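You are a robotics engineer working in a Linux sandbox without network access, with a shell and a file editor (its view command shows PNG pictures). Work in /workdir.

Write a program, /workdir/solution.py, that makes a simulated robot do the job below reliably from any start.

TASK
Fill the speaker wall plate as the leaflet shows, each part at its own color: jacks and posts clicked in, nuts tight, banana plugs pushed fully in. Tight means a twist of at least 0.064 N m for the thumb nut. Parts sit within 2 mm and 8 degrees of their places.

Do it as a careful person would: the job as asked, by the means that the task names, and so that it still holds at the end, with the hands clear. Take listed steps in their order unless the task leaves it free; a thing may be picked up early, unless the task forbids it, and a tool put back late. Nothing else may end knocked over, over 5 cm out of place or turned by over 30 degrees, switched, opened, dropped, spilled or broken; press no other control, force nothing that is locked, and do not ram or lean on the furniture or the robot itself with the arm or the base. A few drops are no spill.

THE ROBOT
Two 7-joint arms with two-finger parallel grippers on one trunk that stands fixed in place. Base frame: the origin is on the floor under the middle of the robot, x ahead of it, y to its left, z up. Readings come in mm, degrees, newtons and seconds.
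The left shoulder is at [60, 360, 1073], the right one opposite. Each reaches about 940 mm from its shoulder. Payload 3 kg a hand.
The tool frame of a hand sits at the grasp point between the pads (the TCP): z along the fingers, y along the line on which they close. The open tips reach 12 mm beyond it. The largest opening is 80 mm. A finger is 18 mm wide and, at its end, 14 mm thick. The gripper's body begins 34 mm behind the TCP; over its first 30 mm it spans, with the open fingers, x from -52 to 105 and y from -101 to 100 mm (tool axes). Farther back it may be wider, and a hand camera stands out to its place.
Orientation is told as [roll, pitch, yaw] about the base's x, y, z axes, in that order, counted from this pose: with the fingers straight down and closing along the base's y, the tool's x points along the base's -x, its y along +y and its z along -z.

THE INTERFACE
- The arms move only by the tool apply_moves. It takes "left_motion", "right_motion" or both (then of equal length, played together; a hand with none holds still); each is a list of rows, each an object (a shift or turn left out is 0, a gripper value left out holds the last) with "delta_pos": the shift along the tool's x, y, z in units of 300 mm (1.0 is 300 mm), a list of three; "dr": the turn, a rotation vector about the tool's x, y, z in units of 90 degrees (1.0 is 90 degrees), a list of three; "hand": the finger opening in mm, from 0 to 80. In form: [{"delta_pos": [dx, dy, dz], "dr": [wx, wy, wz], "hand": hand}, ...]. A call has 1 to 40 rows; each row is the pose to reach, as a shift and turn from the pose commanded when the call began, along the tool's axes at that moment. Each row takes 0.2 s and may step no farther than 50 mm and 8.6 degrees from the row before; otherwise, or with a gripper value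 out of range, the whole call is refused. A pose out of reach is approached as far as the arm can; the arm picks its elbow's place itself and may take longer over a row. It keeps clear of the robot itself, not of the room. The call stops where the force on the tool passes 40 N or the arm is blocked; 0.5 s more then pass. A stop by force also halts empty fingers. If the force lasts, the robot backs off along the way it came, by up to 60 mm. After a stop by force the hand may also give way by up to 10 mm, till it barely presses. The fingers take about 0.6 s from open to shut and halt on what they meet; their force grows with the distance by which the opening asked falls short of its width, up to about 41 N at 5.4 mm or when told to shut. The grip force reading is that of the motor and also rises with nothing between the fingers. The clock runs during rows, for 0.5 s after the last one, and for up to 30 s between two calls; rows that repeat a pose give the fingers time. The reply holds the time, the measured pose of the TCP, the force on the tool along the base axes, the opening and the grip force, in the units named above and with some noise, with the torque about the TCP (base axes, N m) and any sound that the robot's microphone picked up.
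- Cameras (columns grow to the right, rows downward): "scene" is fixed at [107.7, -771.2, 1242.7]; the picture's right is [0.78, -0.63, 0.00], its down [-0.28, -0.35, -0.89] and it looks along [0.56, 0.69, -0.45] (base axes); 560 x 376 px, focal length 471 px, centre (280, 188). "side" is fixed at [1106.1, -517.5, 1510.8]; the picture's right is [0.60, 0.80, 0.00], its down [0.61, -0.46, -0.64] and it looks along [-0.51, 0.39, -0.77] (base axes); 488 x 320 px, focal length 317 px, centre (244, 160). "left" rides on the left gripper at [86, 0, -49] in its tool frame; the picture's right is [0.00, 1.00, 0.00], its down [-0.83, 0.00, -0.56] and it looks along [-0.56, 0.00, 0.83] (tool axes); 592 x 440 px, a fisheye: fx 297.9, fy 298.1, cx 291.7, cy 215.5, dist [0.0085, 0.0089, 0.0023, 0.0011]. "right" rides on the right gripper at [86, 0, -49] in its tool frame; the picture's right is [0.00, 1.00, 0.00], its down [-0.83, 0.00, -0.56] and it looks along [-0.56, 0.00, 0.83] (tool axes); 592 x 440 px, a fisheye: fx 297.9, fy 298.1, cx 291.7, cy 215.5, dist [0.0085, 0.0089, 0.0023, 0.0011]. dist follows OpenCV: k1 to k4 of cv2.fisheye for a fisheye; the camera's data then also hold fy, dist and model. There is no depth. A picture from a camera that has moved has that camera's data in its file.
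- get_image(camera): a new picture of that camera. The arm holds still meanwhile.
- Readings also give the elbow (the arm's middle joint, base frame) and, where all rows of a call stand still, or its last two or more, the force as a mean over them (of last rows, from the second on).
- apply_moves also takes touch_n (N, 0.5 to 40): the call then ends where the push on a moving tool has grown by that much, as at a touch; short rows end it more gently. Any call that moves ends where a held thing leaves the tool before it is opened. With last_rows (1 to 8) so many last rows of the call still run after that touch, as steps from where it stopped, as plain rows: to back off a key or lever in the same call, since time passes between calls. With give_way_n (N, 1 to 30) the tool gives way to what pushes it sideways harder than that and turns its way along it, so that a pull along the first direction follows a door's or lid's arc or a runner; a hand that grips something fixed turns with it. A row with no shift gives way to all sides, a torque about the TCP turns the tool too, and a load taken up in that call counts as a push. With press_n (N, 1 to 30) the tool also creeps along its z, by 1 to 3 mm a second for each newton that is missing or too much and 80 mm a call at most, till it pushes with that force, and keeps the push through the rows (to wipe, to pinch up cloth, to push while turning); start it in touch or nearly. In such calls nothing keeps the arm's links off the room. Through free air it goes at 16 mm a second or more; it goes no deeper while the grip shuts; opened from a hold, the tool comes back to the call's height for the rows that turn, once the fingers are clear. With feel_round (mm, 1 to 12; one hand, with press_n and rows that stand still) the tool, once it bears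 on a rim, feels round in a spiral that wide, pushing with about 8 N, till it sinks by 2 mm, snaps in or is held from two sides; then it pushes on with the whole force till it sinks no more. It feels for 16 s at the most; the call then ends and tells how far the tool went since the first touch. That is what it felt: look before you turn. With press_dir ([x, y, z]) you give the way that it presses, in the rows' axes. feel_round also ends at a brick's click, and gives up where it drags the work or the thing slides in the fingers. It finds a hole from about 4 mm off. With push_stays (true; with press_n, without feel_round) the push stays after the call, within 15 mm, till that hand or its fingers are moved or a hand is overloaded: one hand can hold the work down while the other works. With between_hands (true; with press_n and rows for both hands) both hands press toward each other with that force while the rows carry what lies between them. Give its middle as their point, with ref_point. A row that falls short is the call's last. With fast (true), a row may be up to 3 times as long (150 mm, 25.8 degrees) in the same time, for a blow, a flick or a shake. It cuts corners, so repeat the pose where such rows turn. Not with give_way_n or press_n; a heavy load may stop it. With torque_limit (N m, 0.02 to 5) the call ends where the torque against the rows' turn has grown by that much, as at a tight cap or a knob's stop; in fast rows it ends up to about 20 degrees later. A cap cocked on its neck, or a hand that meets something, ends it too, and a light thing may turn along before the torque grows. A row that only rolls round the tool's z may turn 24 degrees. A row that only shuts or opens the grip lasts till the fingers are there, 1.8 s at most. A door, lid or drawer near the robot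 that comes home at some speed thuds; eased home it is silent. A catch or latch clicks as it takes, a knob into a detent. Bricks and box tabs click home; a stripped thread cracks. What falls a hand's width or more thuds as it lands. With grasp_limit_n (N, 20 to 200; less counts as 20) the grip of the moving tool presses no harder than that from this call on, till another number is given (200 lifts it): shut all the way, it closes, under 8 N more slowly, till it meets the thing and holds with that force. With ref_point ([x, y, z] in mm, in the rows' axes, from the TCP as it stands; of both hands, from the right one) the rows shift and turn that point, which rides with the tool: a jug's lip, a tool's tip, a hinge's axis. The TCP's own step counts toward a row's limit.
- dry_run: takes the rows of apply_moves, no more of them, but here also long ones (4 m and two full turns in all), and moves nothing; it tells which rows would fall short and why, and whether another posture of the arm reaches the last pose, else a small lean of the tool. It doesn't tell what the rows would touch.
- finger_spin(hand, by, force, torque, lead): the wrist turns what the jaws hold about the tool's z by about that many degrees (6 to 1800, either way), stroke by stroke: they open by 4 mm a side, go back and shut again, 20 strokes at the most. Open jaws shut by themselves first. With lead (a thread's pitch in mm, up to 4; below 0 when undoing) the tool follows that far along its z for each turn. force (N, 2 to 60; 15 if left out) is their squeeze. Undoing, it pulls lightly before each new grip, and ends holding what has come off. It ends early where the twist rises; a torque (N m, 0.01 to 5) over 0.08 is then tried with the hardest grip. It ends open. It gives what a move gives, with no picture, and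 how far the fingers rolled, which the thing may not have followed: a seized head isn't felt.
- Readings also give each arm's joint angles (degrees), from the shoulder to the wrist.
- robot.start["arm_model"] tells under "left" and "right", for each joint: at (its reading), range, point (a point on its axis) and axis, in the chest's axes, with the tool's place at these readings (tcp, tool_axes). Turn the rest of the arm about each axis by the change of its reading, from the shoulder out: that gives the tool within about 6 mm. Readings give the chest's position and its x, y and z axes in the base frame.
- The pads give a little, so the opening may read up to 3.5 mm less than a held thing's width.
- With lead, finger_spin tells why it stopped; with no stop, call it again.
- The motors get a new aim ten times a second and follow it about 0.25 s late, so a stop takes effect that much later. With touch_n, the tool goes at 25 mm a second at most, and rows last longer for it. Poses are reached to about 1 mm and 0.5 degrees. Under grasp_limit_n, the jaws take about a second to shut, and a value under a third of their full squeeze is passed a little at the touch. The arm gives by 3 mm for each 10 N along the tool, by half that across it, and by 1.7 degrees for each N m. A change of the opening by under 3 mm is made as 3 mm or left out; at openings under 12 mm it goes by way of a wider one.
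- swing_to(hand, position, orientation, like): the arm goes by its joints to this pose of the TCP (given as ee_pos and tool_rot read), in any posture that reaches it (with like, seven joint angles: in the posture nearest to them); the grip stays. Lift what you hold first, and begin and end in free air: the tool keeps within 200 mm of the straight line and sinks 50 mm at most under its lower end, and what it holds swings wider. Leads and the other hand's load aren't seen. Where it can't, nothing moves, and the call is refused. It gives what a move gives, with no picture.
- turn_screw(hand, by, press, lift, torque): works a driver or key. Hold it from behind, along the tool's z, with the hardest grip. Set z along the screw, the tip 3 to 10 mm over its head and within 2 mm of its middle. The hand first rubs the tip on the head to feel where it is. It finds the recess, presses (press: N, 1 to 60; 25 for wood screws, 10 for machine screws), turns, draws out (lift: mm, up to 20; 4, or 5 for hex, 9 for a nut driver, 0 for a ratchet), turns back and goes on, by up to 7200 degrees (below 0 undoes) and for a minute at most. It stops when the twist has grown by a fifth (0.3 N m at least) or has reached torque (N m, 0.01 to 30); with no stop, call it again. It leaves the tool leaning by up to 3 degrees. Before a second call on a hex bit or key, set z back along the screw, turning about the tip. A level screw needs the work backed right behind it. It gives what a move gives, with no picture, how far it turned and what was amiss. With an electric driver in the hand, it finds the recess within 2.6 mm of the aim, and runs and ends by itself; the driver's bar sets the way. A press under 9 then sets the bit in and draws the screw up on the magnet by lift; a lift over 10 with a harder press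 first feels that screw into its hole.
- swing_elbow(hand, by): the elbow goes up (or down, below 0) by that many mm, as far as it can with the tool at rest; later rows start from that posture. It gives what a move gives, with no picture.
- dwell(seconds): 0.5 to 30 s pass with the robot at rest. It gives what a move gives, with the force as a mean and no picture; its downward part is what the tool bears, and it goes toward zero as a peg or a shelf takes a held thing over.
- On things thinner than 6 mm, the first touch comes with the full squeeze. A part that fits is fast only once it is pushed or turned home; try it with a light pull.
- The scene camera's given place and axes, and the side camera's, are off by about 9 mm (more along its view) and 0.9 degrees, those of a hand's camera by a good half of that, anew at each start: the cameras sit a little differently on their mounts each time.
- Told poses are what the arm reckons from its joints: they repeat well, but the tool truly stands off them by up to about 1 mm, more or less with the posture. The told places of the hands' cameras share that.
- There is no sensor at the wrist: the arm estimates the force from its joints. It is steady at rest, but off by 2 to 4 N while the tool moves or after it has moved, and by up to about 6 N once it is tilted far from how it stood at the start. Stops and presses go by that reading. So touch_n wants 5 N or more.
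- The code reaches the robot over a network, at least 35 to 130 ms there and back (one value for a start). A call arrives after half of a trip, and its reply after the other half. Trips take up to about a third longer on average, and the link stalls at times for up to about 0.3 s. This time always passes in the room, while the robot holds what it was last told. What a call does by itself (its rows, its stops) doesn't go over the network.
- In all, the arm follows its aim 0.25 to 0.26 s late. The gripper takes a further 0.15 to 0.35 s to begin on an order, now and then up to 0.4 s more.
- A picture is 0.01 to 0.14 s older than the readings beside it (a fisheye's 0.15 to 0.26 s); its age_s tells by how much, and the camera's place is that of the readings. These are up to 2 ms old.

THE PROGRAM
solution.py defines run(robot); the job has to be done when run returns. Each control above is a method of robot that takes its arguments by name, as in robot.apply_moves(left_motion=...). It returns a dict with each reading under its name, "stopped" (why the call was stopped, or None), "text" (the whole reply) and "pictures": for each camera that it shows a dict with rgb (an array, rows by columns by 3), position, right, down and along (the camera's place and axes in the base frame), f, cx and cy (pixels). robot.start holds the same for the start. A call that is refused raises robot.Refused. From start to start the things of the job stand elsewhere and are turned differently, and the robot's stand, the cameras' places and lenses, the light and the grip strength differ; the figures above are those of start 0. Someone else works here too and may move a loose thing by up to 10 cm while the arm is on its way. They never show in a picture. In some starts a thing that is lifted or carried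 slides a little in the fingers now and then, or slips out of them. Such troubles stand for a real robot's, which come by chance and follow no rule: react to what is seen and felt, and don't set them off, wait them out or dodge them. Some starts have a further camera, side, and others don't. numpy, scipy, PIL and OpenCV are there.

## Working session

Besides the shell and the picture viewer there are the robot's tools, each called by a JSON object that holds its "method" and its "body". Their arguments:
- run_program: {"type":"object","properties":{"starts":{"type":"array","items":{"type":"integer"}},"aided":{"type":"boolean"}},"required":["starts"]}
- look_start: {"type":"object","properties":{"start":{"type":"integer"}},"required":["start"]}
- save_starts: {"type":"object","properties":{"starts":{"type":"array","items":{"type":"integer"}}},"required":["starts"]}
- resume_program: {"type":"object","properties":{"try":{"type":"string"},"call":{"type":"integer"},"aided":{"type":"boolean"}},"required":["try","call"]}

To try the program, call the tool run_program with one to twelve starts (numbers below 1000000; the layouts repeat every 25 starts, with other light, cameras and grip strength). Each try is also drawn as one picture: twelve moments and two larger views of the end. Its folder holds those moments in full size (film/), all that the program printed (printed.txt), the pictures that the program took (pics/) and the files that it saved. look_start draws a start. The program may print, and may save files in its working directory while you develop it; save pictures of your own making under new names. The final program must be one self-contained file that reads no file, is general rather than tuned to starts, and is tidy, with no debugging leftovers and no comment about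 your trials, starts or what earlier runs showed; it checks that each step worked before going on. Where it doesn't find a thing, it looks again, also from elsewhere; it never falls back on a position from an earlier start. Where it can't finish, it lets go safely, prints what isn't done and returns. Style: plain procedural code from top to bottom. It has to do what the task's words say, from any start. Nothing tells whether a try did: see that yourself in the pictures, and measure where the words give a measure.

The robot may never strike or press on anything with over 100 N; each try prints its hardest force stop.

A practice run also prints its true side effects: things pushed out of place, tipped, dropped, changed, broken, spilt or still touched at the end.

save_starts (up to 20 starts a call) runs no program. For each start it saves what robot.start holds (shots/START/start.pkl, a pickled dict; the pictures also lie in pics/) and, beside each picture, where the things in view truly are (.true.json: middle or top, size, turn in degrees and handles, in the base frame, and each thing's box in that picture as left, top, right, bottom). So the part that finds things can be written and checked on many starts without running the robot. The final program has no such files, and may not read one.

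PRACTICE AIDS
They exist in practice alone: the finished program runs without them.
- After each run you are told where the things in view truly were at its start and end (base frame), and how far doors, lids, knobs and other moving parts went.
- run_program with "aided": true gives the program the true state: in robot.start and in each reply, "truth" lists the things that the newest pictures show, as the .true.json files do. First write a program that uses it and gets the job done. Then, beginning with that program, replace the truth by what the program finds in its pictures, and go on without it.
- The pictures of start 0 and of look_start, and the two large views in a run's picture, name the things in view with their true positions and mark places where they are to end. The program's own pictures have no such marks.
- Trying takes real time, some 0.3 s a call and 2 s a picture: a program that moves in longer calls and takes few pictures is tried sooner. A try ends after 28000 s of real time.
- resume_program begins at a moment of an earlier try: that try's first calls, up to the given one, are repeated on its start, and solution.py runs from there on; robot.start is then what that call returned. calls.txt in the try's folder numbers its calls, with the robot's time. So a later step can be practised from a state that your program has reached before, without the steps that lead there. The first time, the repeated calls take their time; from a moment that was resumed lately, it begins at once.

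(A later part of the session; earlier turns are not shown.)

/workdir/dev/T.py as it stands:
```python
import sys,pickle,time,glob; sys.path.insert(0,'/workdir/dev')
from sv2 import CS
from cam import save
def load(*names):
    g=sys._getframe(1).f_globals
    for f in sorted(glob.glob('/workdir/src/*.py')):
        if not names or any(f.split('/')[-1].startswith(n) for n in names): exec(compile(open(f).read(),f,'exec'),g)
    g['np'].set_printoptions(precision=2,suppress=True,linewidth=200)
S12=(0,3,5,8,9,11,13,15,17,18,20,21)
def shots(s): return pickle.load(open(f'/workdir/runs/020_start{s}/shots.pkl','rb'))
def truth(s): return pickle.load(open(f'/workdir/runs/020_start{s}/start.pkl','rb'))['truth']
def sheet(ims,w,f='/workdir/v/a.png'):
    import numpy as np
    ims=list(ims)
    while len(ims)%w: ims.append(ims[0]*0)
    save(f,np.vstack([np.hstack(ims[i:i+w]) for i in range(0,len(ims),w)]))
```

```bash
cd /workdir && cat dev/lg; cat dev/V.py; cat dev/debug.py | head -120; grep -n "SETBACK\|option\|again\|survey" runs/042_start154/log.txt | cut -c1-260 | tail -60
```

```text
#!/bin/bash
# lg RUN FROM TO
awk -v a=$2 -v b=$3 '$1+0>=a && $1+0<=b' /workdir/runs/$1/log.txt | sed -e "s/the force on the tool changed[^']*//; s/the commanded pose[^']*//; s/'grasp_limit_n': /G/; s/'touch_n': /T/; s/  */ /g; s/stopped in row \([0-9]*\) ([a-z]* hand): /stop\1 /" | cut -c1-${4:-170}
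from T import *
load()
def note(*a): pass
def unflat(d): 
    p=part_at(d['kind'],d['colour'],d['p'],d['R']); vars(p).update({k:v for k,v in d.items()}); return p
def getview(f):
    d=pickle.load(open(f,'rb')); v=tint(view_of(d['picture'],d['correction']),d['light'])
    arms=[Record(**a) for a in d['arms']]
    for a in arms: a.held=unflat(a.held) if a.held else None
    v.arm=next(a for a in arms if a.name==d['arm']); v.arms=arms; v.arm.light=d['light']
    v.screens=[hand_body(a) for a in arms if a is v.arm or not a.parked]; v.d=d
    v.fitted=[unflat(p) for p in d['fitted']]; v.loose=[unflat(p) for p in d['loose']]
    v.kit=body(FIXTURES,*d['kit']) if d['kit'] else None
    return v
def show(v,things,c=None,half=60,k=4,found=True,cols=((255,255,0),(0,255,255),(255,0,255))):
    c=project(v,things[0].p if c is None else c); o=np.round(c-half).astype(int)
    im=cv2.warpAffine(v.rgb,np.array([[k,0,-k*o[0]+(k-1)/2],[0,k,-k*o[1]+(k-1)/2]],float),(2*half*k,2*half*k),flags=cv2.INTER_CUBIC)
    for t,col in zip(things,cols):
        loc,_=outline(t,v.eye,0.8); P=loc@t.R.T+t.p; s=in_sight(v,P,[t])
        for u in (project(v,P[s])-o)*k+(k-1)/2: cv2.circle(im,tuple(int(round(x)) for x in u),1,col,-1)
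    return im


import time as _time, pickle as _pickle, base64 as _b64, traceback as _tb
np.set_printoptions(precision=2, suppress=True, linewidth=220)
_LOG = []
_T0 = _time.time()
_VIEWS = []
STATE = None
STOP = None
LIMIT = 3000


def note(job, *words):
    if not _LOG:
        _LOG.append(open("log.txt", "w"))
        print("began", _T0, file=_LOG[0])
    print(job.calls, "t%.0f/%.0f" % (job.reply.get("clock", 0), _time.time() - _T0), *words, file=_LOG[0], flush=True)


def note_move(job, arm, piece, opening, limits):
    r = job.reply
    extra = [l[:170] for l in r["text"].split("\n") if not l.startswith(("clock", "left_", "right_", "chest", "left joints", "right joints"))]
    note(job, "  mv", arm.name[0], len(piece), np.round(arm.p, 1), "e", np.round(arm.p - piece[-1][0], 1), "%.1f" % norm(turn_of(arm.R @ piece[-1][1].T)),
         "F", r[arm.name + "_contact_force"], "o", arm.opening, {k: v for k, v in limits.items() if k != "press_dir"} or "", extra or "")


def _flat(thing):
    return {k: v for k, v in vars(thing).items() if k not in ("skin", "solids", "rivals")}


def note_view(job, arm, picture, view):
    truth = _LAST.get("truth")
    job.truth = truth
    _pickle.dump(dict(picture=picture, arm=arm.name, correction=arm.correction, light=arm.light, truth=truth, kit=(job.kit.p, job.kit.R) if job.kit else None,
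                      arms=[dict(name=a.name, p=a.p, R=a.R, opening=a.opening, parked=a.parked, held=_flat(a.held) if a.held else None) for a in job.arms],
                      fitted=[_flat(p) for p in job.fitted], loose=[_flat(p) for p in job.loose], bulky=job.bulky,
                      joints=job.reply[arm.name + "_joint angles"]), open("v%04d.pkl" % job.calls, "wb"))


_LAST = {}
_CENTRE = {"post": 0.5, "nut": 8.6, "bushing": 0.95, "plug": 6.5, "jack": 0}


def _vs_truth(job, part):
    c = part.p + part.R[:, 2] * _CENTRE[part.kind]
    near = [t for t in (getattr(job, "truth", None) or []) if part.kind in t["name"] and norm(c - t["centre"]) < 30]
    if not near:
        return ""
    t = min(near, key=lambda t: norm(c - t["centre"]))
    return "| true off %s tilt %s yaw %s" % (np.round(np.array(t["centre"]) - c, 1), t["tilt"], wrap(t["yaw"] + 180))


def note_parts(job, tag, parts):
    for p in parts:
        note(job, tag, NAMES[p.colour], p.kind, np.round((p.p - job.kit.p) @ job.kit.R, 1), "tilt %.0f head %.0f" % (angle_between(Z, p.R[:, 2]), heading(p.R[:, 2] if abs(p.R[2, 2]) < .9 else p.R[:, 0])),
             "share %.2f match %.2f" % (p.share, p.match), _vs_truth(job, p) if tag != "survey" else "")


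def note_option(job, o):
    if o:
        note(job, "option", o.arm.name, NAMES[o.part.colour], o.part.kind, o.style, o.then, np.round(o.p), "lean %.0f twist %.0f open %.0f/%.0f cost %.1f room %.0f" % (
            angle_between(-Z, o.R[:, 2]), twist_of(o.arm, o.p, o.R), o.opening, o.width, o.cost, o.room))


def note_held(job, holder, view, seen):
    new = relative(seen, holder.p, holder.R)
    note(job, "held", seen.kind, "match %.2f" % seen.match, "shift", new.p - holder.held.p, "turn", turn_of(new.R @ holder.held.R.T), "tilt %.0f" % angle_between(Z, seen.R[:, 2]), _vs_truth(job, seen))


def note_step(job):
    robot, job.robot = job.robot, None
    reply, job.reply = job.reply, {k: v for k, v in job.reply.items() if k != "pictures"}
    for p in job.loose + job.fitted + [a.held for a in job.arms if a.held]:
        vars(p).pop("rivals", None)
    _pickle.dump(job, open("s%04d.pkl" % job.calls, "wb"))
    job.robot = robot
    note(job, "STEP goals", len(job.goals or ()), "held", [a.held and (a.held.kind, a.held.then) for a in job.arms])
    if STOP and eval(STOP):
        raise SystemExit("stopped for debugging")


def note_end(job):
    note(job, "END", job.goals and len(job.goals))


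class _Spy:
    def __init__(self, robot):
        self._robot = robot

    def __getattr__(self, name):
        thing = getattr(self._robot, name)
        if name in ("apply_moves", "get_image", "dry_run", "dwell") and (_time.time() - _T0 > LIMIT or _time.time() > UNTIL):
            raise SystemExit("stopped by the real-time guard")
        if name != "get_image":
            return thing

        def spy(**arguments):
            reply = thing(**arguments)
            truth = reply.get("truth")
            _LAST["truth"] = truth.get("things", truth) if isinstance(truth, dict) else truth
            return reply
        return spy


def restored(job):
    robot = job.robot
    if STATE:
        job = _pickle.loads(__import__("zlib").decompress(_b64.b64decode(STATE)))
    job.robot = _Spy(robot); job.tangled = getattr(job, "tangled", False)
    return job


_run = run


def run(robot):
    try:
        if STATE:
            globals()["new_job"] = lambda robot: Record(robot=robot)
        _run(robot)
45:53 t84/214 survey red post [ 25.  270.6   8.8] tilt 90 head -77 share 0.91 match 0.70 
46:53 t84/214 survey white bushing [-152.2   83.4    6.2] tilt 0 head 0 share 0.76 match 0.73 
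47:53 t84/214 survey white bushing [-137.3  277.8    6.2] tilt 0 head -0 share 0.76 match 0.73 
48:53 t84/214 survey black nut [-144.  -209.9    0. ] tilt 1 head -0 share 0.81 match 0.69 
49:53 t84/214 survey black nut [-122.8 -293.2   -0.2] tilt 0 head 0 share 0.75 match 0.72 
50:53 t84/214 survey white bushing [-57.6 256.2   6.1] tilt 0 head -0 share 0.72 match 0.71 
51:53 t84/214 survey red nut [  73.4 -187.6   -0. ] tilt 1 head 0 share 0.71 match 0.71 
52:53 t84/214 survey red post [ 12.3 144.9   8.8] tilt 89 head 3 share 0.91 match 0.58 
53:53 t84/214 survey red nut [ -52.1 -176.1    0.1] tilt 0 head 0 share 0.69 match 0.67 
54:53 t84/214 survey red plug [  24.5 -319.5   20.1] tilt 0 head -0 share 0.77 match 0.62 
55:53 t84/214 survey black post [ 35.8 324.9   8.3] tilt 90 head 167 share 0.69 match 0.65 
56:53 t84/214 survey black plug [  24.2 -181.8   20.2] tilt 1 head -0 share 0.64 match 0.66 
57:53 t84/214 survey red plug [  24.3 -227.6   19.9] tilt 1 head -0 share 0.64 match 0.66 
58:53 t84/214 survey white bushing [130.9 194.2   6.4] tilt 0 head -0 share 0.74 match 0.60 
59:53 t84/214 survey green jack [133.9 243.8  10.3] tilt 83 head 32 share 0.83 match 0.49 
60:53 t84/214 survey blue jack [128.   93.   10.4] tilt 82 head 54 share 0.85 match 0.46 
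61:53 t84/214 survey black post [ 35.1 188.    8.7] tilt 90 head -95 share 0.76 match 0.50 
62:53 t84/214 survey purple jack [ 63.9 276.9  18. ] tilt 2 head -0 share 0.55 match 0.60 
63:53 t84/214 survey black plug [  24.4 -273.1   20.1] tilt 1 head -2 share 0.54 match 0.54 
66:55 t108/238 option left purple jack top fit [749. 187. 774.] lean 0 twist 14 open 30/18 cost 3.1 room 96
69:59 t112/249 again purple jack [ 63.8 277.7  18. ] tilt 1 head -1 share 0.53 match 0.60 
70:60 t112/249 option left purple jack top fit [749. 187. 774.] lean 0 twist 14 open 30/18 cost 1.8 room 97
103:87 t149/311 option left green jack foot hand over [810. 148. 757.] lean 16 twist 51 open 30/14 cost 16.9 room 2
106:91 t154/323 again green jack [132.8 242.5  10.3] tilt 81 head 32 share 0.83 match 0.32 
107:92 t154/324 option left green jack foot hand over [809. 146. 757.] lean 16 twist 51 open 26/15 cost 19.3 room 2
139:118 t203/405   mv r 3 [654.3 -90.2 810.3] e [ 0.4 -0.4 -5.9] 0.3 F [1.0, 1.0, 1.0] o 18.2 {'press_n': 6, 'feel_round': 3} ['the right tool went since the first touch: [0.5, -0.5, -6.1]', 'stopped in row 3 (right hand): it sank and bears again, or is held f
160:135 t239/450 option left blue jack anyhow move [808.   1. 767.] lean 16 twist -11 open 38/25 cost 53.9 room 2
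163:139 t245/460 again blue jack [127.6  94.7  10.7] tilt 84 head 52 share 0.90 match 0.46 
164:140 t245/465 option left blue jack anyhow move [804.   5. 767.] lean 16 twist -13 open 38/25 cost 49.9 room 4
169:144 t254/471 SETBACK the fingers closed to 8 mm on a jack of 25 mm
172:146 t256/477 option left blue jack anyhow move [810.   1. 767.] lean 16 twist -2 open 40/27 cost 50.8 room 11
175:150 t261/485 again blue jack [124.5  84.4  10.2] tilt 85 head 53 share 0.88 match 0.42 
176:151 t261/487 option left blue jack anyhow move [801.  -6. 767.] lean 16 twist -12 open 38/25 cost 47.3 room 7
181:155 t270/494 SETBACK the fingers closed to 8 mm on a jack of 25 mm
183:156 t270/496 option left blue jack anyhow move [807. -10. 767.] lean 16 twist -12 open 38/25 cost 47.2 room 3
186:160 t274/503 again blue jack [122.7  73.9  10.3] tilt 84 head 53 share 0.89 match 0.43 
187:161 t274/505 option left blue jack anyhow move [805. -20. 767.] lean 16 twist -11 open 38/25 cost 49.4 room 4
192:165 t283/512 SETBACK the fingers closed to 9 mm on a jack of 25 mm
194:166 t283/516 option left blue jack anyhow move [800. -16. 767.] lean 16 twist -11 open 38/25 cost 50.4 room 9
197:170 t288/522 again blue jack [119.9  69.5  10.4] tilt 83 head 54 share 0.82 match 0.45 
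198:171 t288/525 option left blue jack anyhow move [800. -23. 767.] lean 16 twist -10 open 38/25 cost 49.3 room 11
203:175 t296/532 SETBACK the fingers closed to 8 mm on a jack of 25 mm
208:179 t303/542 option left blue jack anyhow move [802. -25. 767.] lean 16 twist -10 open 38/25 cost 49.4 room 8
211:183 t310/551 again blue jack [117.5  58.3  10.2] tilt 85 head 53 share 0.83 match 0.46 
212:184 t310/552 option left blue jack anyhow move [797. -34. 767.] lean 16 twist -10 open 38/25 cost 49.8 room 12
217:188 t317/558 SETBACK the fingers closed to 8 mm on a jack of 25 mm
220:190 t324/566 option right blue jack anyhow move [800. -35. 766.] lean 8 twist -52 open 40/28 cost 47.3 room 16
223:194 t329/574 again blue jack [113.3  39.3  10.3] tilt 85 head -151 share 0.70 match 0.14 
224:195 t329/576 option right blue jack anyhow move [803. -48. 766.] lean 8 twist 17 open 32/19 cost 48.5 room 7
237:207 t364/611 option left blue jack foot hand over [547. -78. 757.] lean 16 twist 13 open 30/14 cost 14.5 room 245
240:211 t369/621 again blue jack [-139.3   10.8   10.3] tilt 88 head 163 share 0.65 match 0.39 
241:212 t369/621 option left blue jack foot hand over [557. -82. 756.] lean 8 twist -154 open 30/14 cost 21.6 room 208
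258:226 t400/666 SETBACK the right hand met something 5 mm before its aim
266:233 t415/687 option left blue jack foot hand over [549. -79. 755.] lean 0 twist 12 open 33/16 cost 14.6 room 233
269:237 t418/694 again blue jack [-131.3    6.7   10.2] tilt 81 head -28 share 0.89 match 0.45 
270:238 t418/695 option left blue jack foot hand over [545. -79. 756.] lean 8 twist 15 open 31/15 cost 18.9 room 245
```

```bash
cd /workdir && cat src/40_parts.py
```

```text
# ------------------------------------------------------------------ finding the parts

LEAFLET_WIDTH, LEAFLET_LEAN = 405, 27
LOOK_ALIKES = {GOLD: [WOOD, LIT_WOOD], SHINE: [WOOD, LIT_WOOD, WHITE], WHITE: [WHITE], BLACK: [HOLE, INK], HOLE: [HOLE]}


def ground(kit, points):
    """The height of the kit's top surface over the table, at each point."""
    local = (points - kit.p) @ kit.R
    height = np.zeros(points.shape[:-1])
    for solid in FIXTURES:
        over = (np.abs(local - solid.centre) < solid.half)[..., :2].all(-1)
        height = np.maximum(height, over * (solid.centre[2] + solid.half[2]))
    return height


def evidence(view, grid, scenery):
    """For each colour, how much the view speaks for it and against the scenery at the grid's points.

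    Also gives how much it could speak for it at most, and how deep the scenery lies along the rays to it.
    """
    rays = grid.reshape(-1, 3) - view.eye
    depth, behind = np.full(len(rays), np.inf), np.full(len(rays), TABLE)
    for thing in scenery:
        reached, colour = trace(view.eye, rays, thing)
        behind, depth = np.where(reached < depth, colour, behind), np.minimum(depth, reached)
    depth, behind = depth.reshape(grid.shape[:2]), behind.reshape(1, *grid.shape[:2])
    tints = tints_at(view, project(view, grid))
    seen = in_sight(view, grid) & (depth > 1)
    telling = np.ones(tints.shape, np.float32) * seen
    for colour, alike in LOOK_ALIKES.items():
        telling[colour] *= np.where(np.isin(behind[0], alike), 0.3, 1)
    return (tints - np.maximum(np.take_along_axis(tints, behind, 0), 0.3 * (1 - tints))) * seen, telling, depth


def table_map(views, grid, screens):
    """Where some view shows bare table at the grid's points, how white the rest is, and what is seen at all."""
    bare, white, count = 0, 0, 0
    for view in views:
        seen = in_sight(view, grid, screens) & (unit(view.eye - grid)[..., 2] > 0.4)
        tints = tints_at(view, project(view, grid)) * seen
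        bare = np.maximum(bare, cv2.blur(tints[TABLE], (2, 2)))
        white, count = white + tints[WHITE], count + seen
    return bare > 0.6, white / np.maximum(count, 1), count > 0


def largest(mask):
    labels, count = ndimage.label(mask)
    return labels == 1 + np.bincount(labels.ravel(), minlength=2)[1:].argmax()


def find_leaflet(grid, bare, white, kit):
    """The leaflet as a slab that leans back from its foot, the long straight front of a white area."""
    sheet = ~bare & (white > 0.5) & ((grid - kit.p) @ kit.R[:, 0] > 75)
    fronts = grid[1:][sheet[1:] & ndimage.binary_dilation(bare, iterations=1)[:-1] & ~sheet[:-1]]
    best = fronts[:0]
    for yaw in np.arange(-25, 25.1, 1.0) if len(fronts) else []:
        depth = fronts @ turn(yaw * Z) @ kit.R[:, 0]
        near = np.abs(depth - depth[:, None]) < 3.5
        row = fronts[near[near.sum(1).argmax()]]
        best = row if len(row) > len(best) else best
    if len(best) < 30:
        return []
    along = np.linalg.svd(best - best.mean(0))[2][0]
    along *= np.sign(along @ kit.R[:, 1])
    ends = np.sort((best - best.mean(0)) @ along)[[1, -2]]
    half = max(np.ptp(ends), 2 * LEAFLET_WIDTH - np.ptp(ends)) / 2 + 8
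    R = axes_from(cross(along, Z), Z) @ turn(LEAFLET_LEAN * Y)
    return [body([box(-10, 285, 60, half, WHITE, 58)], best.mean(0) + along * ends.mean(), R)]


def surroundings(views, kit):
    """The table's extent in the kit's frame, and everything bulky that stands on it."""
    cell = 4
    grid = level_grid(kit.p + kit.R @ [60, -40, 0], 380, 520, cell, kit.R)
    bare, white, _ = table_map(views, grid, [kit])
    bulky = find_leaflet(grid, bare, white, kit)
    bare, _, seen = table_map(views, grid, [kit, *bulky])
    top = (grid[largest(ndimage.binary_opening(bare, iterations=2))] - kit.p) @ kit.R
    low, high = np.percentile(top[:, :2], [0.1, 99.9], axis=0)
    local = ((grid - kit.p) @ kit.R)[..., :2]
    taken = seen & ~bare & ((local > low + cell) & (local < high - cell)).all(-1)
    labels, count = ndimage.label(ndimage.binary_opening(taken, np.ones((8, 8))))
    for label in range(1, count + 1):
        patch = ndimage.binary_dilation(labels == label, iterations=3, mask=taken)
        (x, y), sides, yaw = cv2.minAreaRect(local[patch].astype(np.float32))
        height = 45 if max(sides) < 120 else 110
        bulky.append(body([box(0, height, sides[0] / 2 + cell, sides[1] / 2 + cell)],
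                          kit.p + kit.R @ [x, y, 0], kit.R @ turn(yaw * Z)))
    return (low, high), bulky


def likely_places(views, kit, scenery, region, colours):
    """Places in the region (a level grid) where the views agree on a spot of one of the colours."""
    grid = region + (ground(kit, region)[..., None] + 10) * Z
    total, count = 0, 0.1
    for view in views:
        maps, telling, _ = evidence(view, grid, scenery)
        weight = np.minimum((250 * unit(view.eye - grid)[..., 2] / norm(grid - view.eye, axis=2)) ** 4, 2)
        total, count = total + maps * weight, count + telling[OTHER] * weight
    cell = norm(region[0, 0] - region[0, 1])
    for colour in colours:
        mean = np.maximum(total[colour] / count, 0)
        wide = ndimage.gaussian_filter(mean, 16 / cell)
        spots = ndimage.gaussian_filter(mean, 3.5 / cell) - wide
        peaks = (spots == ndimage.maximum_filter(spots, int(24 / cell))) & (spots > 0.16) & (spots > 1.3 * wide)
        for row, column in sorted(np.argwhere(peaks), key=lambda at: -spots[tuple(at)])[:30]:
            yield colour, grid[row, column]


def resting_poses(kind, colour, place, kit):
    """The ways in which a part can rest with its middle at this place."""
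    poses = []
    for tilt in KINDS[kind].tilts:
        yaws = range(0, 360, 15) if tilt % 180 else range(0, 90, 15) if kind == "jack" else [0]
        for yaw in yaws:
            part = part_at(kind, colour, place, turn(yaw * Z) @ turn(tilt * Y))
            height = kit.p[2] + ground(kit, place) + overhang(part.solids, part.R[2])
            poses.append(placed(part, level(2 * place - middle_of(part)) + height * Z, part.R))
    return poses


def rack_places(kit, kind):
    return [kit.p + kit.R @ [*slot, KINDS[kind].in_rack] for slot in SLOTS.get(kind, [])]


def is_racked(kit, part):
    return part.R[2, 2] > 0.9 and any(norm(part.p - p) < 5 for p in rack_places(kit, part.kind))


def correlate(image, mask):
    """The image's sum under the mask, for each place that the mask can have on it."""
    shifts = np.subtract(image.shape, mask.shape) + 1
    return np.lib.stride_tricks.sliding_window_view(image, shifts)[mask].sum(0)


def weigh(guesses, views, kit, scenery, reach):
    """The guesses, each shifted sideways by up to reach to where the views support it best; the best first.

    A guess's support is the area that speaks for it, its share how much of each main colour is there.
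    """
    cell = 1.5
    margin = round(reach / cell)
    middle = np.mean([middle_of(guess) for guess in guesses], 0)
    middle[2] = max(middle[2], kit.p[2] + ground(kit, middle) + 8)
    grid = level_grid(middle, 33 + margin * cell, 33 + margin * cell, cell)
    inner = np.s_[margin:len(grid) - margin, margin:len(grid) - margin]
    sights = [evidence(view, grid, scenery) for view in views]
    weighed = []
    for guess in guesses:
        found, area, spill = {}, {}, 0
        for view, (maps, telling, behind) in zip(views, sights):
            depth, colours = (a.reshape(grid[inner].shape[:2]) for a in
                              trace(view.eye, grid[inner].reshape(-1, 3) - view.eye, guess))
            slant = unit(view.eye - guess.p)[2] * cell ** 2
            for colour in {solid.colour for solid in guess.solids}:
                mask = (colours == colour) & (depth < behind[inner])
                found[colour] = found.get(colour, 0) + slant * correlate(maps[colour], mask)
                area[colour] = area.get(colour, 0) + slant * telling[colour][inner][mask].sum()
            halo = cv2.dilate(np.uint8(colours > 0), np.ones((7, 7))) > (colours > 0)
            spill = spill + slant * correlate(np.maximum(maps[guess.colour], 0), halo)
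        support = sum(found.values()) - 0.5 * spill
        at = np.unravel_index(support.argmax(), support.shape)
        whole = sum(area.values()) + 1e-6
        shifted = placed(guess, guess.p + cell * np.array([at[0] - margin, at[1] - margin, 0]), guess.R)
        shifted.support = support[at] / len(views)
        shifted.share = min([support[at] / whole] + [0.25 + found[c][at] / area[c] for c in area if area[c] > 0.2 * whole])
        weighed.append(shifted)
    return sorted(weighed, key=lambda guess: -guess.support)


def closest_views(views, place, scenery, count=3):
    seeing = [view for view in views if in_sight(view, place + 6 * np.array([X, -X, Y, -Y]), scenery).all()]
    return sorted(seeing, key=lambda view: norm(view.eye - place) / unit(view.eye - place)[2])[:count]


def refine(part, views, kit, scenery):
    """The part with its pose fitted to its edges. Unless it leans on the kit, it rests as it was guessed to."""
    if is_racked(kit, part):
        return settle(part, views, (2, 2, 0.4, 1, 1, 3), screens=scenery)
    sway = 2 if part.kind == "jack" and abs(part.R[2, 2]) < 0.9 else 0.4
    part = settle(part, views, (3, 3, 0.2, sway, sway, 8), screens=scenery)
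    if distance_to(kit, part.skin @ part.R.T + part.p).min() < -1:
        part = settle(part, views, (2, 2, 1, 6, 6, 4), screens=scenery)
    return part


def decide(guesses, views, kit, scenery):
    """Of the best guesses that differ in their axes, the one that colours and edges together bear out."""
    rivals = []
    for guess in guesses:
        if guess.support > 0.7 * guesses[0].support and len(rivals) < 5 and all(
                angle_between(guess.R[:, 2], rival.R[:, 2]) > 50 for rival in rivals):
            rivals.append(guess)
    rivals = weigh([refine(rival, views, kit, scenery) for rival in rivals], views, kit, scenery, 0)

    def merit(part):
        unsteady = part.R[2, 2] < -0.9 or (part.kind in ("bushing", "nut") and part.R[2, 2] < 0.9)
        return part.match + part.support / rivals[0].support - 0.08 * unsteady

    decide.rivals = [(merit(r), r) for r in rivals]  #D
    return max(rivals, key=merit)


def without_rivals(parts):
    """The parts, the best borne out first, less those that would lie inside a better one."""
    kept = []
    for part in sorted(parts, key=lambda part: -part.share - 2 * part.match):
        points = np.vstack([part.skin @ part.R.T + part.p, middle_of(part)])
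        if all(distance_to(each, points).min() > -2.5 for each in kept):
            kept.append(part)
    return kept


def detect(views, kit, scenery, low, high, wanted):
    """The loose parts that the views show between two corners, given in the kit's frame.

    wanted holds the pairs of kind and colour to look for.
    """
    def inside(place):
        local = ((place - kit.p) @ kit.R)[:2]
        return ((local > low) & (local < high)).all()

    region = level_grid(kit.p + kit.R @ [*(low + high) / 2, 0], *(high - low) / 2 + 8, 2.5, kit.R)
    colours = {colour for _, colour in wanted} | ({SHINE} if any(kind == "nut" for kind, _ in wanted) else set())
    options = [([part_at(kind, colour, p, kit.R)], 1.5) for kind, colour in wanted
               for p in rack_places(kit, kind) if inside(p)]
    options += [(resting_poses(kind, colour, place, kit), 9)
                for spot, place in likely_places(views, kit, scenery, region, colours) if inside(place)
                for kind, colour in wanted if colour == spot or (kind, spot) == ("nut", SHINE)]
    candidates = []
    for poses, reach in options:
        near = closest_views(views, middle_of(poses[0]) + 6 * Z, scenery)
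        if near:
            candidates.append((weigh(poses, near, kit, scenery, reach), near))
    parts = []
    for guesses, near in sorted(candidates, key=lambda pair: -pair[0][0].support * max(pair[0][0].share, 0)):
        best = guesses[0]
        apart = all(distance_to(part, middle_of(best)[None])[0] > 4 for part in parts)
        if inside(middle_of(best)) and (best.share > 0.2 if is_racked(kit, best) else best.share > 0.3 and apart):
            parts.append(decide(guesses, near, kit, scenery))
            parts[-1].rivals = decide.rivals  #D
    detect.guesses = [(g[0], near) for g, near in candidates]  #D
    detect.all = parts  #D
    return without_rivals(parts)
```

```bash
cd /workdir && dev/lg 042_start154 158 182 200; dev/lg 042_start154 220 275 200; ls runs/042_start154/*.pkl | tr '\n' ' ' | sed 's#runs/042_start154/##g'
```

```text
159 t274/501 mv l 3 [806.7 -9.5 831.8] e [-0.3 0.3 -0.1] 0.1 F [0.4, 0.3, -0.3] o 38.1 
160 t274/503 again blue jack [122.7 73.9 10.3] tilt 84 head 53 share 0.89 match 0.43 
161 t274/505 option left blue jack anyhow move [805. -20. 767.] lean 16 twist -11 open 38/25 cost 49.4 room 4
162 t277/506 mv l 2 [804.8 -20.4 796.7] e [-0.4 -0.1 -0.2] 0.2 F [-1.3, 0.6, -0.7] o 38.1 
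163 t279/508 mv l 8 [805.1 -20. 767.1] e [-0.1 0.3 0.2] 0.1 F [-0.6, -0.4, -0.4] o 38.1 {T8} 
164 t281/510 mv l 1 [806.7 -19. 771.4] e [1.5 1.3 4.5] 0.6 F [2.7, 3.4, 6.3] o 8.7 {G20} 
165 t283/512 mv l 1 [806.5 -18.6 771.2] e [1.3 1.7 4.3] 0.5 F [-0.4, 0.7, -0.2] o 38.4 {G200} 
165 t283/512 SETBACK the fingers closed to 9 mm on a jack of 25 mm
165 t283/512 STEP goals 17 held [None, None]
166 t283/516 option left blue jack anyhow move [800. -16. 767.] lean 16 twist -11 open 38/25 cost 50.4 room 9
167 t286/517 mv l 5 [799.7 -16.1 902.3] e [ 0.1 -0. 0.4] 0.2 F [0.3, -0.5, 0.3] o 38.4 
169 t288/520 mv l 3 [799.7 -16.3 831.6] e [ 0.1 -0.2 -0.3] 0.3 F [0.5, 0.4, -1.3] o 38.4 
170 t288/522 again blue jack [119.9 69.5 10.4] tilt 83 head 54 share 0.82 match 0.45 
171 t288/525 option left blue jack anyhow move [800. -23. 767.] lean 16 twist -10 open 38/25 cost 49.3 room 11
172 t290/526 mv l 2 [799.6 -22.3 796.6] e [ 0. 0.5 -0.3] 0.3 F [0.0, 0.1, -0.2] o 38.4 
173 t293/528 mv l 8 [799.7 -23.4 767.3] e [ 0.1 -0.6 0.4] 0.2 F [-0.5, 0.9, 0.5] o 38.4 {T8} 
174 t295/531 mv l 1 [799.5 -23.4 768.9] e [-0.1 -0.6 2. ] 0.5 F [1.5, 0.3, 3.3] o 7.8 {G20} 
175 t296/532 mv l 1 [799.3 -23.4 768.8] e [-0.3 -0.6 1.9] 0.5 F [0.5, 0.8, -0.5] o 37.8 {G200} 
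175 t296/532 SETBACK the fingers closed to 8 mm on a jack of 25 mm
175 t296/532 STEP goals 17 held [None, None]
176 t301/537 mv l 23 [ 380.3 489.3 1001.5] e [ 0.3 -0.7 0.9] 0.3 F [0.4, 1.0, 0.6] o 37.8 
177 t302/538 swung left [-29. -32. 7. 160. 5. 51. -26.] [ 380. 490. 1001.]
178 t303/539 swung right [-29. -31. 7. 160. 5. 51. -26.] [ 380. -490. 1000.]
179 t303/542 option left blue jack anyhow move [802. -25. 767.] lean 16 twist -10 open 38/25 cost 49.4 room 8
180 t309/545 mv l 18 [803.2 -24.5 899.8] e [ 0.8 0.3 -2.1] 0.4 F [-0.4, -0.5, -0.1] o 37.8 
182 t310/548 mv l 3 [802.5 -24. 831.2] e [ 0.1 0.8 -0.7] 0.2 F [-0.5, -0.4, -0.1] o 37.8 
220 t392/651 mv r 13 [ 557.2 -130.2 939.9] e [ 1.6 -0.2 -0.7] 0.2 F [-0.3, 1.3, -0.6] o 32.2 
221 t395/655 mv r 10 [555.9 -57.1 899.5] e [ 0.5 -0.3 -0.3] 0.3 F [0.1, -0.7, -1.4] o 32.2 
222 t395/657 fits [(np.float64(0.6), array([-0.8, 1.2, 0.9])), (np.float64(0.5), array([-0.6, 1.4, 1.1])), (np.float64(0.17), array([-0.5, 2. , 4.8]))]
222 t395/657 held jack match 0.60 shift [-0.8 1.18 0.87] turn [-0.11 -3.8 -0.01] tilt 36 
223 t396/660 mv r 2 [557.7 -33.9 873.7] e [ 0.9 -0.2 -0.5] 0.2 F [1.1, -0.9, -1.7] o 32.2 
224 t398/663 mv r 7 [557.9 -25.6 861.8] e [ 1.1 -3.8 3.7] 0.3 F [-1.6, -2.8, -0.9] o 32.2 {T8} ["stop7 's line, as far along "]
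225 t399/664 mv r 2 [556.6 -33.8 874. ] e [-0.6 -0. 0. ] 0.2 F [0.5, -1.2, -1.0] o 32.2 
226 t400/666 mv r 2 [556. -54. 902.4] e [-0.8 0.5 0.1] 0.2 F [-0.5, -0.1, -1.3] o 32.2 
226 t400/666 SETBACK the right hand met something 5 mm before its aim
226 t400/666 STEP goals 17 held [('jack', 'move'), None]
227 t404/671 mv r 16 [ 380.4 -489.8 1001.3] e [0.4 0.2 0.7] 0.2 F [1.3, 1.0, 0.3] o 32.2 
229 t408/678 mv l 18 [547.2 -78.6 781.3] e [ 0.2 0.7 -0.7] 0.4 F [-1.0, 3.0, -1.3] o 16.0 
230 t412/684 mv l 22 [547.2 -78.9 757.2] e [0.1 0.1 7.2] 0.3 F [-0.7, 2.4, -0.4] o 16.0 {T6} ["stop19 's line, as far along as the tool got"]
231 t414/686 mv l 1 [547.2 -78.9 757.2] e [0. 0. 0.] 0.3 F [-0.9, 2.4, -0.7] o 23.8 {G200} 
232 t415/687 mv l 4 [547.5 -78.6 801.9] e [ 0.3 0.3 -0.3] 0.3 F [-1.6, 1.5, -1.7] o 23.8 
232 t415/687 STEP goals 17 held [None, None]
233 t415/687 option left blue jack foot hand over [549. -79. 755.] lean 0 twist 12 open 33/16 cost 14.6 room 233
234 t417/688 mv l 3 [548.7 -78.4 890.2] e [-0.3 0.2 0.1] 0.4 F [-0.6, 0.9, -1.7] o 32.8 
236 t418/691 mv l 3 [548.7 -78.2 819.7] e [-0.3 0.4 -0.4] 0.3 F [-0.7, 1.4, -2.1] o 32.8 
237 t418/694 again blue jack [-131.3 6.7 10.2] tilt 81 head -28 share 0.89 match 0.45 
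238 t418/695 option left blue jack foot hand over [545. -79. 756.] lean 8 twist 15 open 31/15 cost 18.9 room 245
239 t420/696 mv l 3 [545.9 -78.9 786.5] e [ 0.4 -0.1 0.3] 0.4 F [-2.4, 1.3, -1.3] o 30.0 
240 t422/697 mv l 8 [545.9 -78.5 756.5] e [0.4 0.3 0.3] 0.4 F [-1.5, 0.2, -0.6] o 30.0 {T8} 
241 t423/699 mv l 1 [545.9 -78.5 756.5] e [0.4 0.3 0.3] 0.4 F [-1.6, 0.1, -0.6] o 15.7 {G20} 
242 t424/700 mv l 1 [545.9 -78.5 756.5] e [0.4 0.3 0.3] 0.4 F [-1.5, 0.1, -0.6] o 15.7 {G200} 
243 t425/702 mv l 4 [545.4 -78. 801. ] e [-0.1 0.8 -0.2] 0.3 F [-1.0, -0.3, -1.4] o 15.7 
243 t425/702 STEP goals 17 held [('jack', 'hand over'), None]
244 t430/709 mv l 18 [555.5 -0.7 841. ] e [-0.1 -0.7 -0.3] 0.2 F [-0.3, 1.0, 0.1] o 15.7 
245 t433/713 mv r 12 [ 555.3 -129.4 941. ] e [-0.3 0.6 0.4] 0.2 F [0.9, 0.1, -0.1] o 32.2 
246 t435/717 mv r 10 [555.2 -61.1 892.3] e [-0.3 0.2 0.4] 0.2 F [-0.8, -0.2, -1.8] o 32.2 
247 t435/720 fits [(np.float64(0.54), array([-1. , 2.1, 1.4])), (np.float64(0.53), array([-0.9, 2.2, 1.5])), (np.float64(0.52), array([-0.7, 2.3, 1.7]))]
247 t435/720 held jack match 0.54 shift [-0.97 2.09 1.39] turn [-0.05 0.52 0.05] tilt 45 
248 t437/721 mv r 2 [557. -37.5 866.2] e [-0.4 0.5 -0.6] 0.3 F [0.7, -1.7, -1.4] o 32.2 
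249 t439/724 mv r 7 [557.6 -23.8 852.8] e [ 0.2 -0.1 0. ] 0.1 F [-0.3, -1.3, -1.6] o 32.2 {T8} 
250 t440/726 mv r 1 [557.7 -23.9 852.9] e [ 0.3 -0.2 0.1] 0.2 F [-0.2, -1.5, -1.5] o 18.2 {G20} 
251 t441/728 mv r 1 [557.7 -23.9 852.9] e [ 0.3 -0.2 0.1] 0.2 F [-0.3, -1.6, -1.5] o 17.9 {G200} 
252 t442/729 mv l 1 [555.4 -0.2 841.3] e [-0.1 0.1 0.1] 0.1 F [0.1, 0.1, 0.6] o 23.8 {G200} 
253 t444/731 mv l 4 [555.3 39.1 880.7] e [-0.3 0.7 0.5] 0.1 F [-0.1, -0.4, -1.0] o 23.8 
254 t449/739 mv l 22 [380.1 489.9 999.9] e [ 0.1 -0.1 -0.7] 0.4 F [-0.5, 0.7, -0.6] o 23.8 
254 t449/739 handed [-36. 55. 61. 129. -8. 9. 15.]
254 t449/739 STEP goals 17 held [None, ('jack', 'fit')]
256 t452/744 mv r 10 [718.4 -90.5 842.1] e [-0.5 -0.4 -0.1] 0.1 F [1.1, 0.4, 0.5] o 17.9 
257 t452/746 fits [(np.float64(0.64), array([ 0.7, 0.3, -0.4])), (np.float64(0.61), array([0.3, 0.3, 0. ])), (np.float64(0.21), array([-0.1, 0.3, 4.4]))]
257 t452/746 held jack match 0.64 shift [ 0.72 0.28 -0.38] turn [-0.06 -0.09 0.06] tilt 0 
257 t452/746 marks 0.96 [ 0.05 0.24 -0.86] [0.02 0. 0.02]
258 t454/748 mv r 3 [720. -90.5 820.6] e [ 0.3 -0.3 -0.1] 0.2 F [-0.2, 0.1, -0.2] o 17.9 
259 t455/749 mv r 2 [720. -90.7 820.8] e [ 0.3 -0.5 0.6] 0.3 F [0.1, 0.7, -0.2] o 17.9 
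260 t456/750 mv r 2 [719.1 -89.9 819.8] e [-0.6 0.3 0.1] 0.4 F [-0.3, 0.7, -1.0] o 17.9 
261 t457/752 mv r 2 [719.9 -89.6 819.3] e [0.2 0.6 0.1] 0.1 F [0.8, 0.8, -0.1] o 17.9 
262 t458/753 mv r 18 [720.2 -90. 817.5] e [ 0.4 -0.1 24.3] 0.0 F [0.9, 1.2, 0.5] o 17.9 {T6} ["stop4 's line, as far along as the tool got"]
263 t460/756 mv r 17 [720.2 -90.3 810.1] e [ 0. -0.3 16.9] 0.0 F [2.7, 0.2, 0.9] o 17.9 {T6} ["stop7 's line, as far along as the tool got"]
264 t462/759 mv r 12 [720.3 -90.3 805.8] e [ 0.1 0. 12.6] 0.1 F [0.2, -0.2, -0.6] o 17.9 {T6} ["stop8 's line, as far along as the tool got"]
264 t462/759 lowered 6.6 [ 0.64 -0.14 0. ]
265 t464/760 mv r 1 [720.3 -90.3 805.8] e [0. 0. 0.] 0.1 F [-0.2, 0.0, -0.6] o 25.8 {G200} 
266 t465/761 mv r 3 [719.6 -90.5 834.1] e [-0.7 -0.2 0.3] 0.0 F [0.1, 0.2, 0.2] o 25.8 
266 t465/761 STEP goals 17 held [None, None]
s0000.pkl s0053.pkl s0065.pkl s0075.pkl s0086.pkl s0097.pkl s0108.pkl s0121.pkl s0133.pkl s0144.pkl s0155.pkl s0165.pkl s0175.pkl s0188.pkl s0199.pkl s0204.pkl s0218.pkl s0226.pkl s0232.pkl s0243.pkl s0254.pkl s0266.pkl v0003.pkl v0005.pkl v0007.pkl v0013.pkl v0016.pkl v0018.pkl v0020.pkl v0022.pkl v0024.pkl v0026.pkl v0028.pkl v0030.pkl v0032.pkl v0034.pkl v0036.pkl v0039.pkl v0041.pkl v0043.pkl v0045.pkl v0047.pkl v0049.pkl v0051.pkl v0053.pkl v0057.pkl v0059.pkl v0068.pkl v0078.pkl v0089.pkl v0091.pkl v0101.pkl v0111.pkl v0125.pkl v0137.pkl v0139.pkl v0148.pkl v0150.pkl v0158.pkl v0160.pkl v0168.pkl v0170.pkl v0181.pkl v0183.pkl v0192.pkl v0194.pkl v0209.pkl v0211.pkl v0222.pkl v0235.pkl v0237.pkl v0247.pkl v0257.pkl 
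```

```bash
cd /workdir && grep -n "SETBACK\|option\|again\|survey\|STEP" runs/042_start167/log.txt | cut -c1-220 | tail -70 | head -45; grep "survey\|SETBACK" runs/042_start171/log.txt | grep -i "post\|SETBACK" | cut -c1-200
```

```text
256:227 t397/725 survey red plug [  23.4 -227.    19.8] tilt 1 head 0 share 0.68 match 0.42 
257:227 t397/725 survey black plug [  23.7 -181.    19.8] tilt 0 head 0 share 0.50 match 0.51 
258:227 t397/725 survey black post [ -9.5 227.2  21.5] tilt 1 head 0 share 0.49 match 0.46 
259:227 t397/725 survey black nut [  89.7 -448.9    8.9] tilt 90 head 151 share 0.51 match 0.23 
260:227 t397/725 STEP goals 16 held [None, None]
262:229 t421/744 option left white bushing top fit [690. -49. 760.] lean 0 twist 33 open 33/21 cost 0.7 room 47
265:233 t427/753 again white bushing [103.2  40.9   6.2] tilt 0 head 0 share 0.80 match 0.56 | true off [ 1.  -0.7 -0.7] tilt 0 yaw -44.0
266:234 t427/754 option left white bushing top fit [689. -48. 761.] lean 0 twist 18 open 33/21 cost 0.7 room 46
272:239 t435/764 STEP goals 16 held [('bushing', 'fit'), None]
281:246 t446/785   mv l 3 [561.7 -37.7 799.5] e [-0.4  0.  -5.7] 0.1 F [0.7, 0.6, -0.1] o 20.2 {'press_n': 6, 'feel_round': 3} ['the left tool went since the first touch: [-0.5, 0.1, -5.6]', 'stopped in row 3 (left hand)
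286:249 t450/790 STEP goals 16 held [None, None]
295:256 t458/800 STEP goals 15 held [None, None]
296:257 t458/802 option left white bushing top fit [403. -78. 760.] lean 0 twist 7 open 33/21 cost 0.2 room 274
299:261 t463/810 again white bushing [-182.6   14.6    6.3] tilt 0 head -0 share 0.88 match 0.65 | true off [-0.4 -0.9 -0.7] tilt 0 yaw 96.0
300:262 t463/811 option left white bushing top fit [403. -76. 761.] lean 0 twist 7 open 33/21 cost 0.3 room 274
306:267 t471/819 STEP goals 15 held [('bushing', 'fit'), None]
317:276 t493/860   mv l 3 [ 609.1 -142.2  799.7] e [-1.4  0.3 -6. ] 0.9 F [0.0, 0.6, 0.3] o 20.4 {'press_n': 6, 'feel_round': 3} ['the left tool went since the first touch: [-0.9, -0.3, -0.2]', 'stopped in row 3 (left ha
322:279 t497/866 STEP goals 15 held [None, None]
330:285 t504/875 STEP goals 14 held [None, None]
332:287 t510/881 option right white bushing top fit [613.  79. 760.] lean 0 twist -23 open 33/21 cost 0.6 room 113
335:291 t516/889 again white bushing [ 24.6 166.7   6.1] tilt 0 head -1 share 0.67 match 0.44 | true off [ 3.3  0.9 -0.6] tilt 180 yaw -120.0
336:292 t516/890 option right white bushing top fit [610.  77. 760.] lean 0 twist -40 open 33/21 cost 0.8 room 118
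341:296 t524/897 SETBACK the fingers closed to 13 mm on a bushing of 21 mm
342:296 t524/897 STEP goals 14 held [None, None]
343:297 t524/898 option right white bushing top fit [540.  84. 760.] lean 0 twist -43 open 33/21 cost 1.4 room 181
346:301 t528/906 again white bushing [-46.4 173.9   6.4] tilt 0 head 0 share 0.85 match 0.56 
347:302 t528/907 option right white bushing top fit [539.  84. 761.] lean 0 twist -28 open 33/21 cost 0.7 room 180
353:307 t537/915 STEP goals 14 held [None, ('bushing', 'fit')]
363:314 t547/931 STEP goals 14 held [None, None]
371:320 t554/941 STEP goals 13 held [None, None]
373:322 t559/946 option left white bushing top fit [610.  79. 760.] lean 10 twist 7 open 35/22 cost 6.4 room 112
376:326 t564/955 again white bushing [ 24.3 168.2   6.1] tilt 0 head -0 share 0.67 match 0.48 
377:327 t564/956 option left white bushing top fit [609.  79. 762.] lean 8 twist 13 open 33/21 cost 4.8 room 126
382:331 t572/963 SETBACK the fingers closed to 13 mm on a bushing of 21 mm
383:331 t572/963 STEP goals 13 held [None, None]
385:333 t577/969 option right white bushing top fit [609.  79. 760.] lean 0 twist 141 open 33/21 cost 7.9 room 65
388:337 t584/980 again white bushing [ 32.8 166.9   6.1] tilt 0 head -0 share 0.66 match 0.51 | true off [-4.9 -0.4 -0.6] tilt 180 yaw -120.0
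389:338 t584/982 option right white bushing top fit [618.  77. 760.] lean 0 twist -38 open 33/21 cost 7.7 room 111
395:343 t599/995 SETBACK the fingers closed to 13 mm on a bushing of 21 mm
396:343 t599/995 STEP goals 13 held [None, None]
398:345 t604/1002 option left white bushing top fit [618.  77. 762.] lean 8 twist 40 open 33/21 cost 7.0 room 101
401:349 t609/1011 again white bushing [ 24.7 166.2   6.2] tilt 0 head -0 share 0.72 match 0.60 | true off [ 3.2  0.4 -0.6] tilt 180 yaw -120.0
402:350 t609/1013 option left white bushing top fit [610.  78. 760.] lean 10 twist -171 open 35/22 cost 10.6 room 62
408:355 t626/1028 SETBACK the fingers closed to 14 mm on a bushing of 22 mm
409:355 t626/1028 STEP goals 13 held [None, None]
53 t82/213 survey red post [ 10.3 140.7   8.2] tilt 90 head 18 share 0.86 match 0.55 
53 t82/213 survey red post [-11.8 273.3  21.3] tilt 0 head -0 share 0.85 match 0.55 
53 t82/213 survey black post [ 28.7 333.2   8.2] tilt 90 head 170 share 0.50 match 0.51 
449 t704/1181 SETBACK no loose black post is to be seen
454 t727/1201 SETBACK the top of the post is -7 mm from where it belongs
492 t776/1297 SETBACK no loose black post is to be seen
500 t804/1319 SETBACK the top of the post is -6 mm from where it belongs
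538 t850/1406 SETBACK no loose black post is to be seen
543 t874/1422 SETBACK the top of the post is -6 mm from where it belongs
581 t923/1498 SETBACK no loose black post is to be seen
586 t944/1515 SETBACK the top of the post is -6 mm from where it belongs
```

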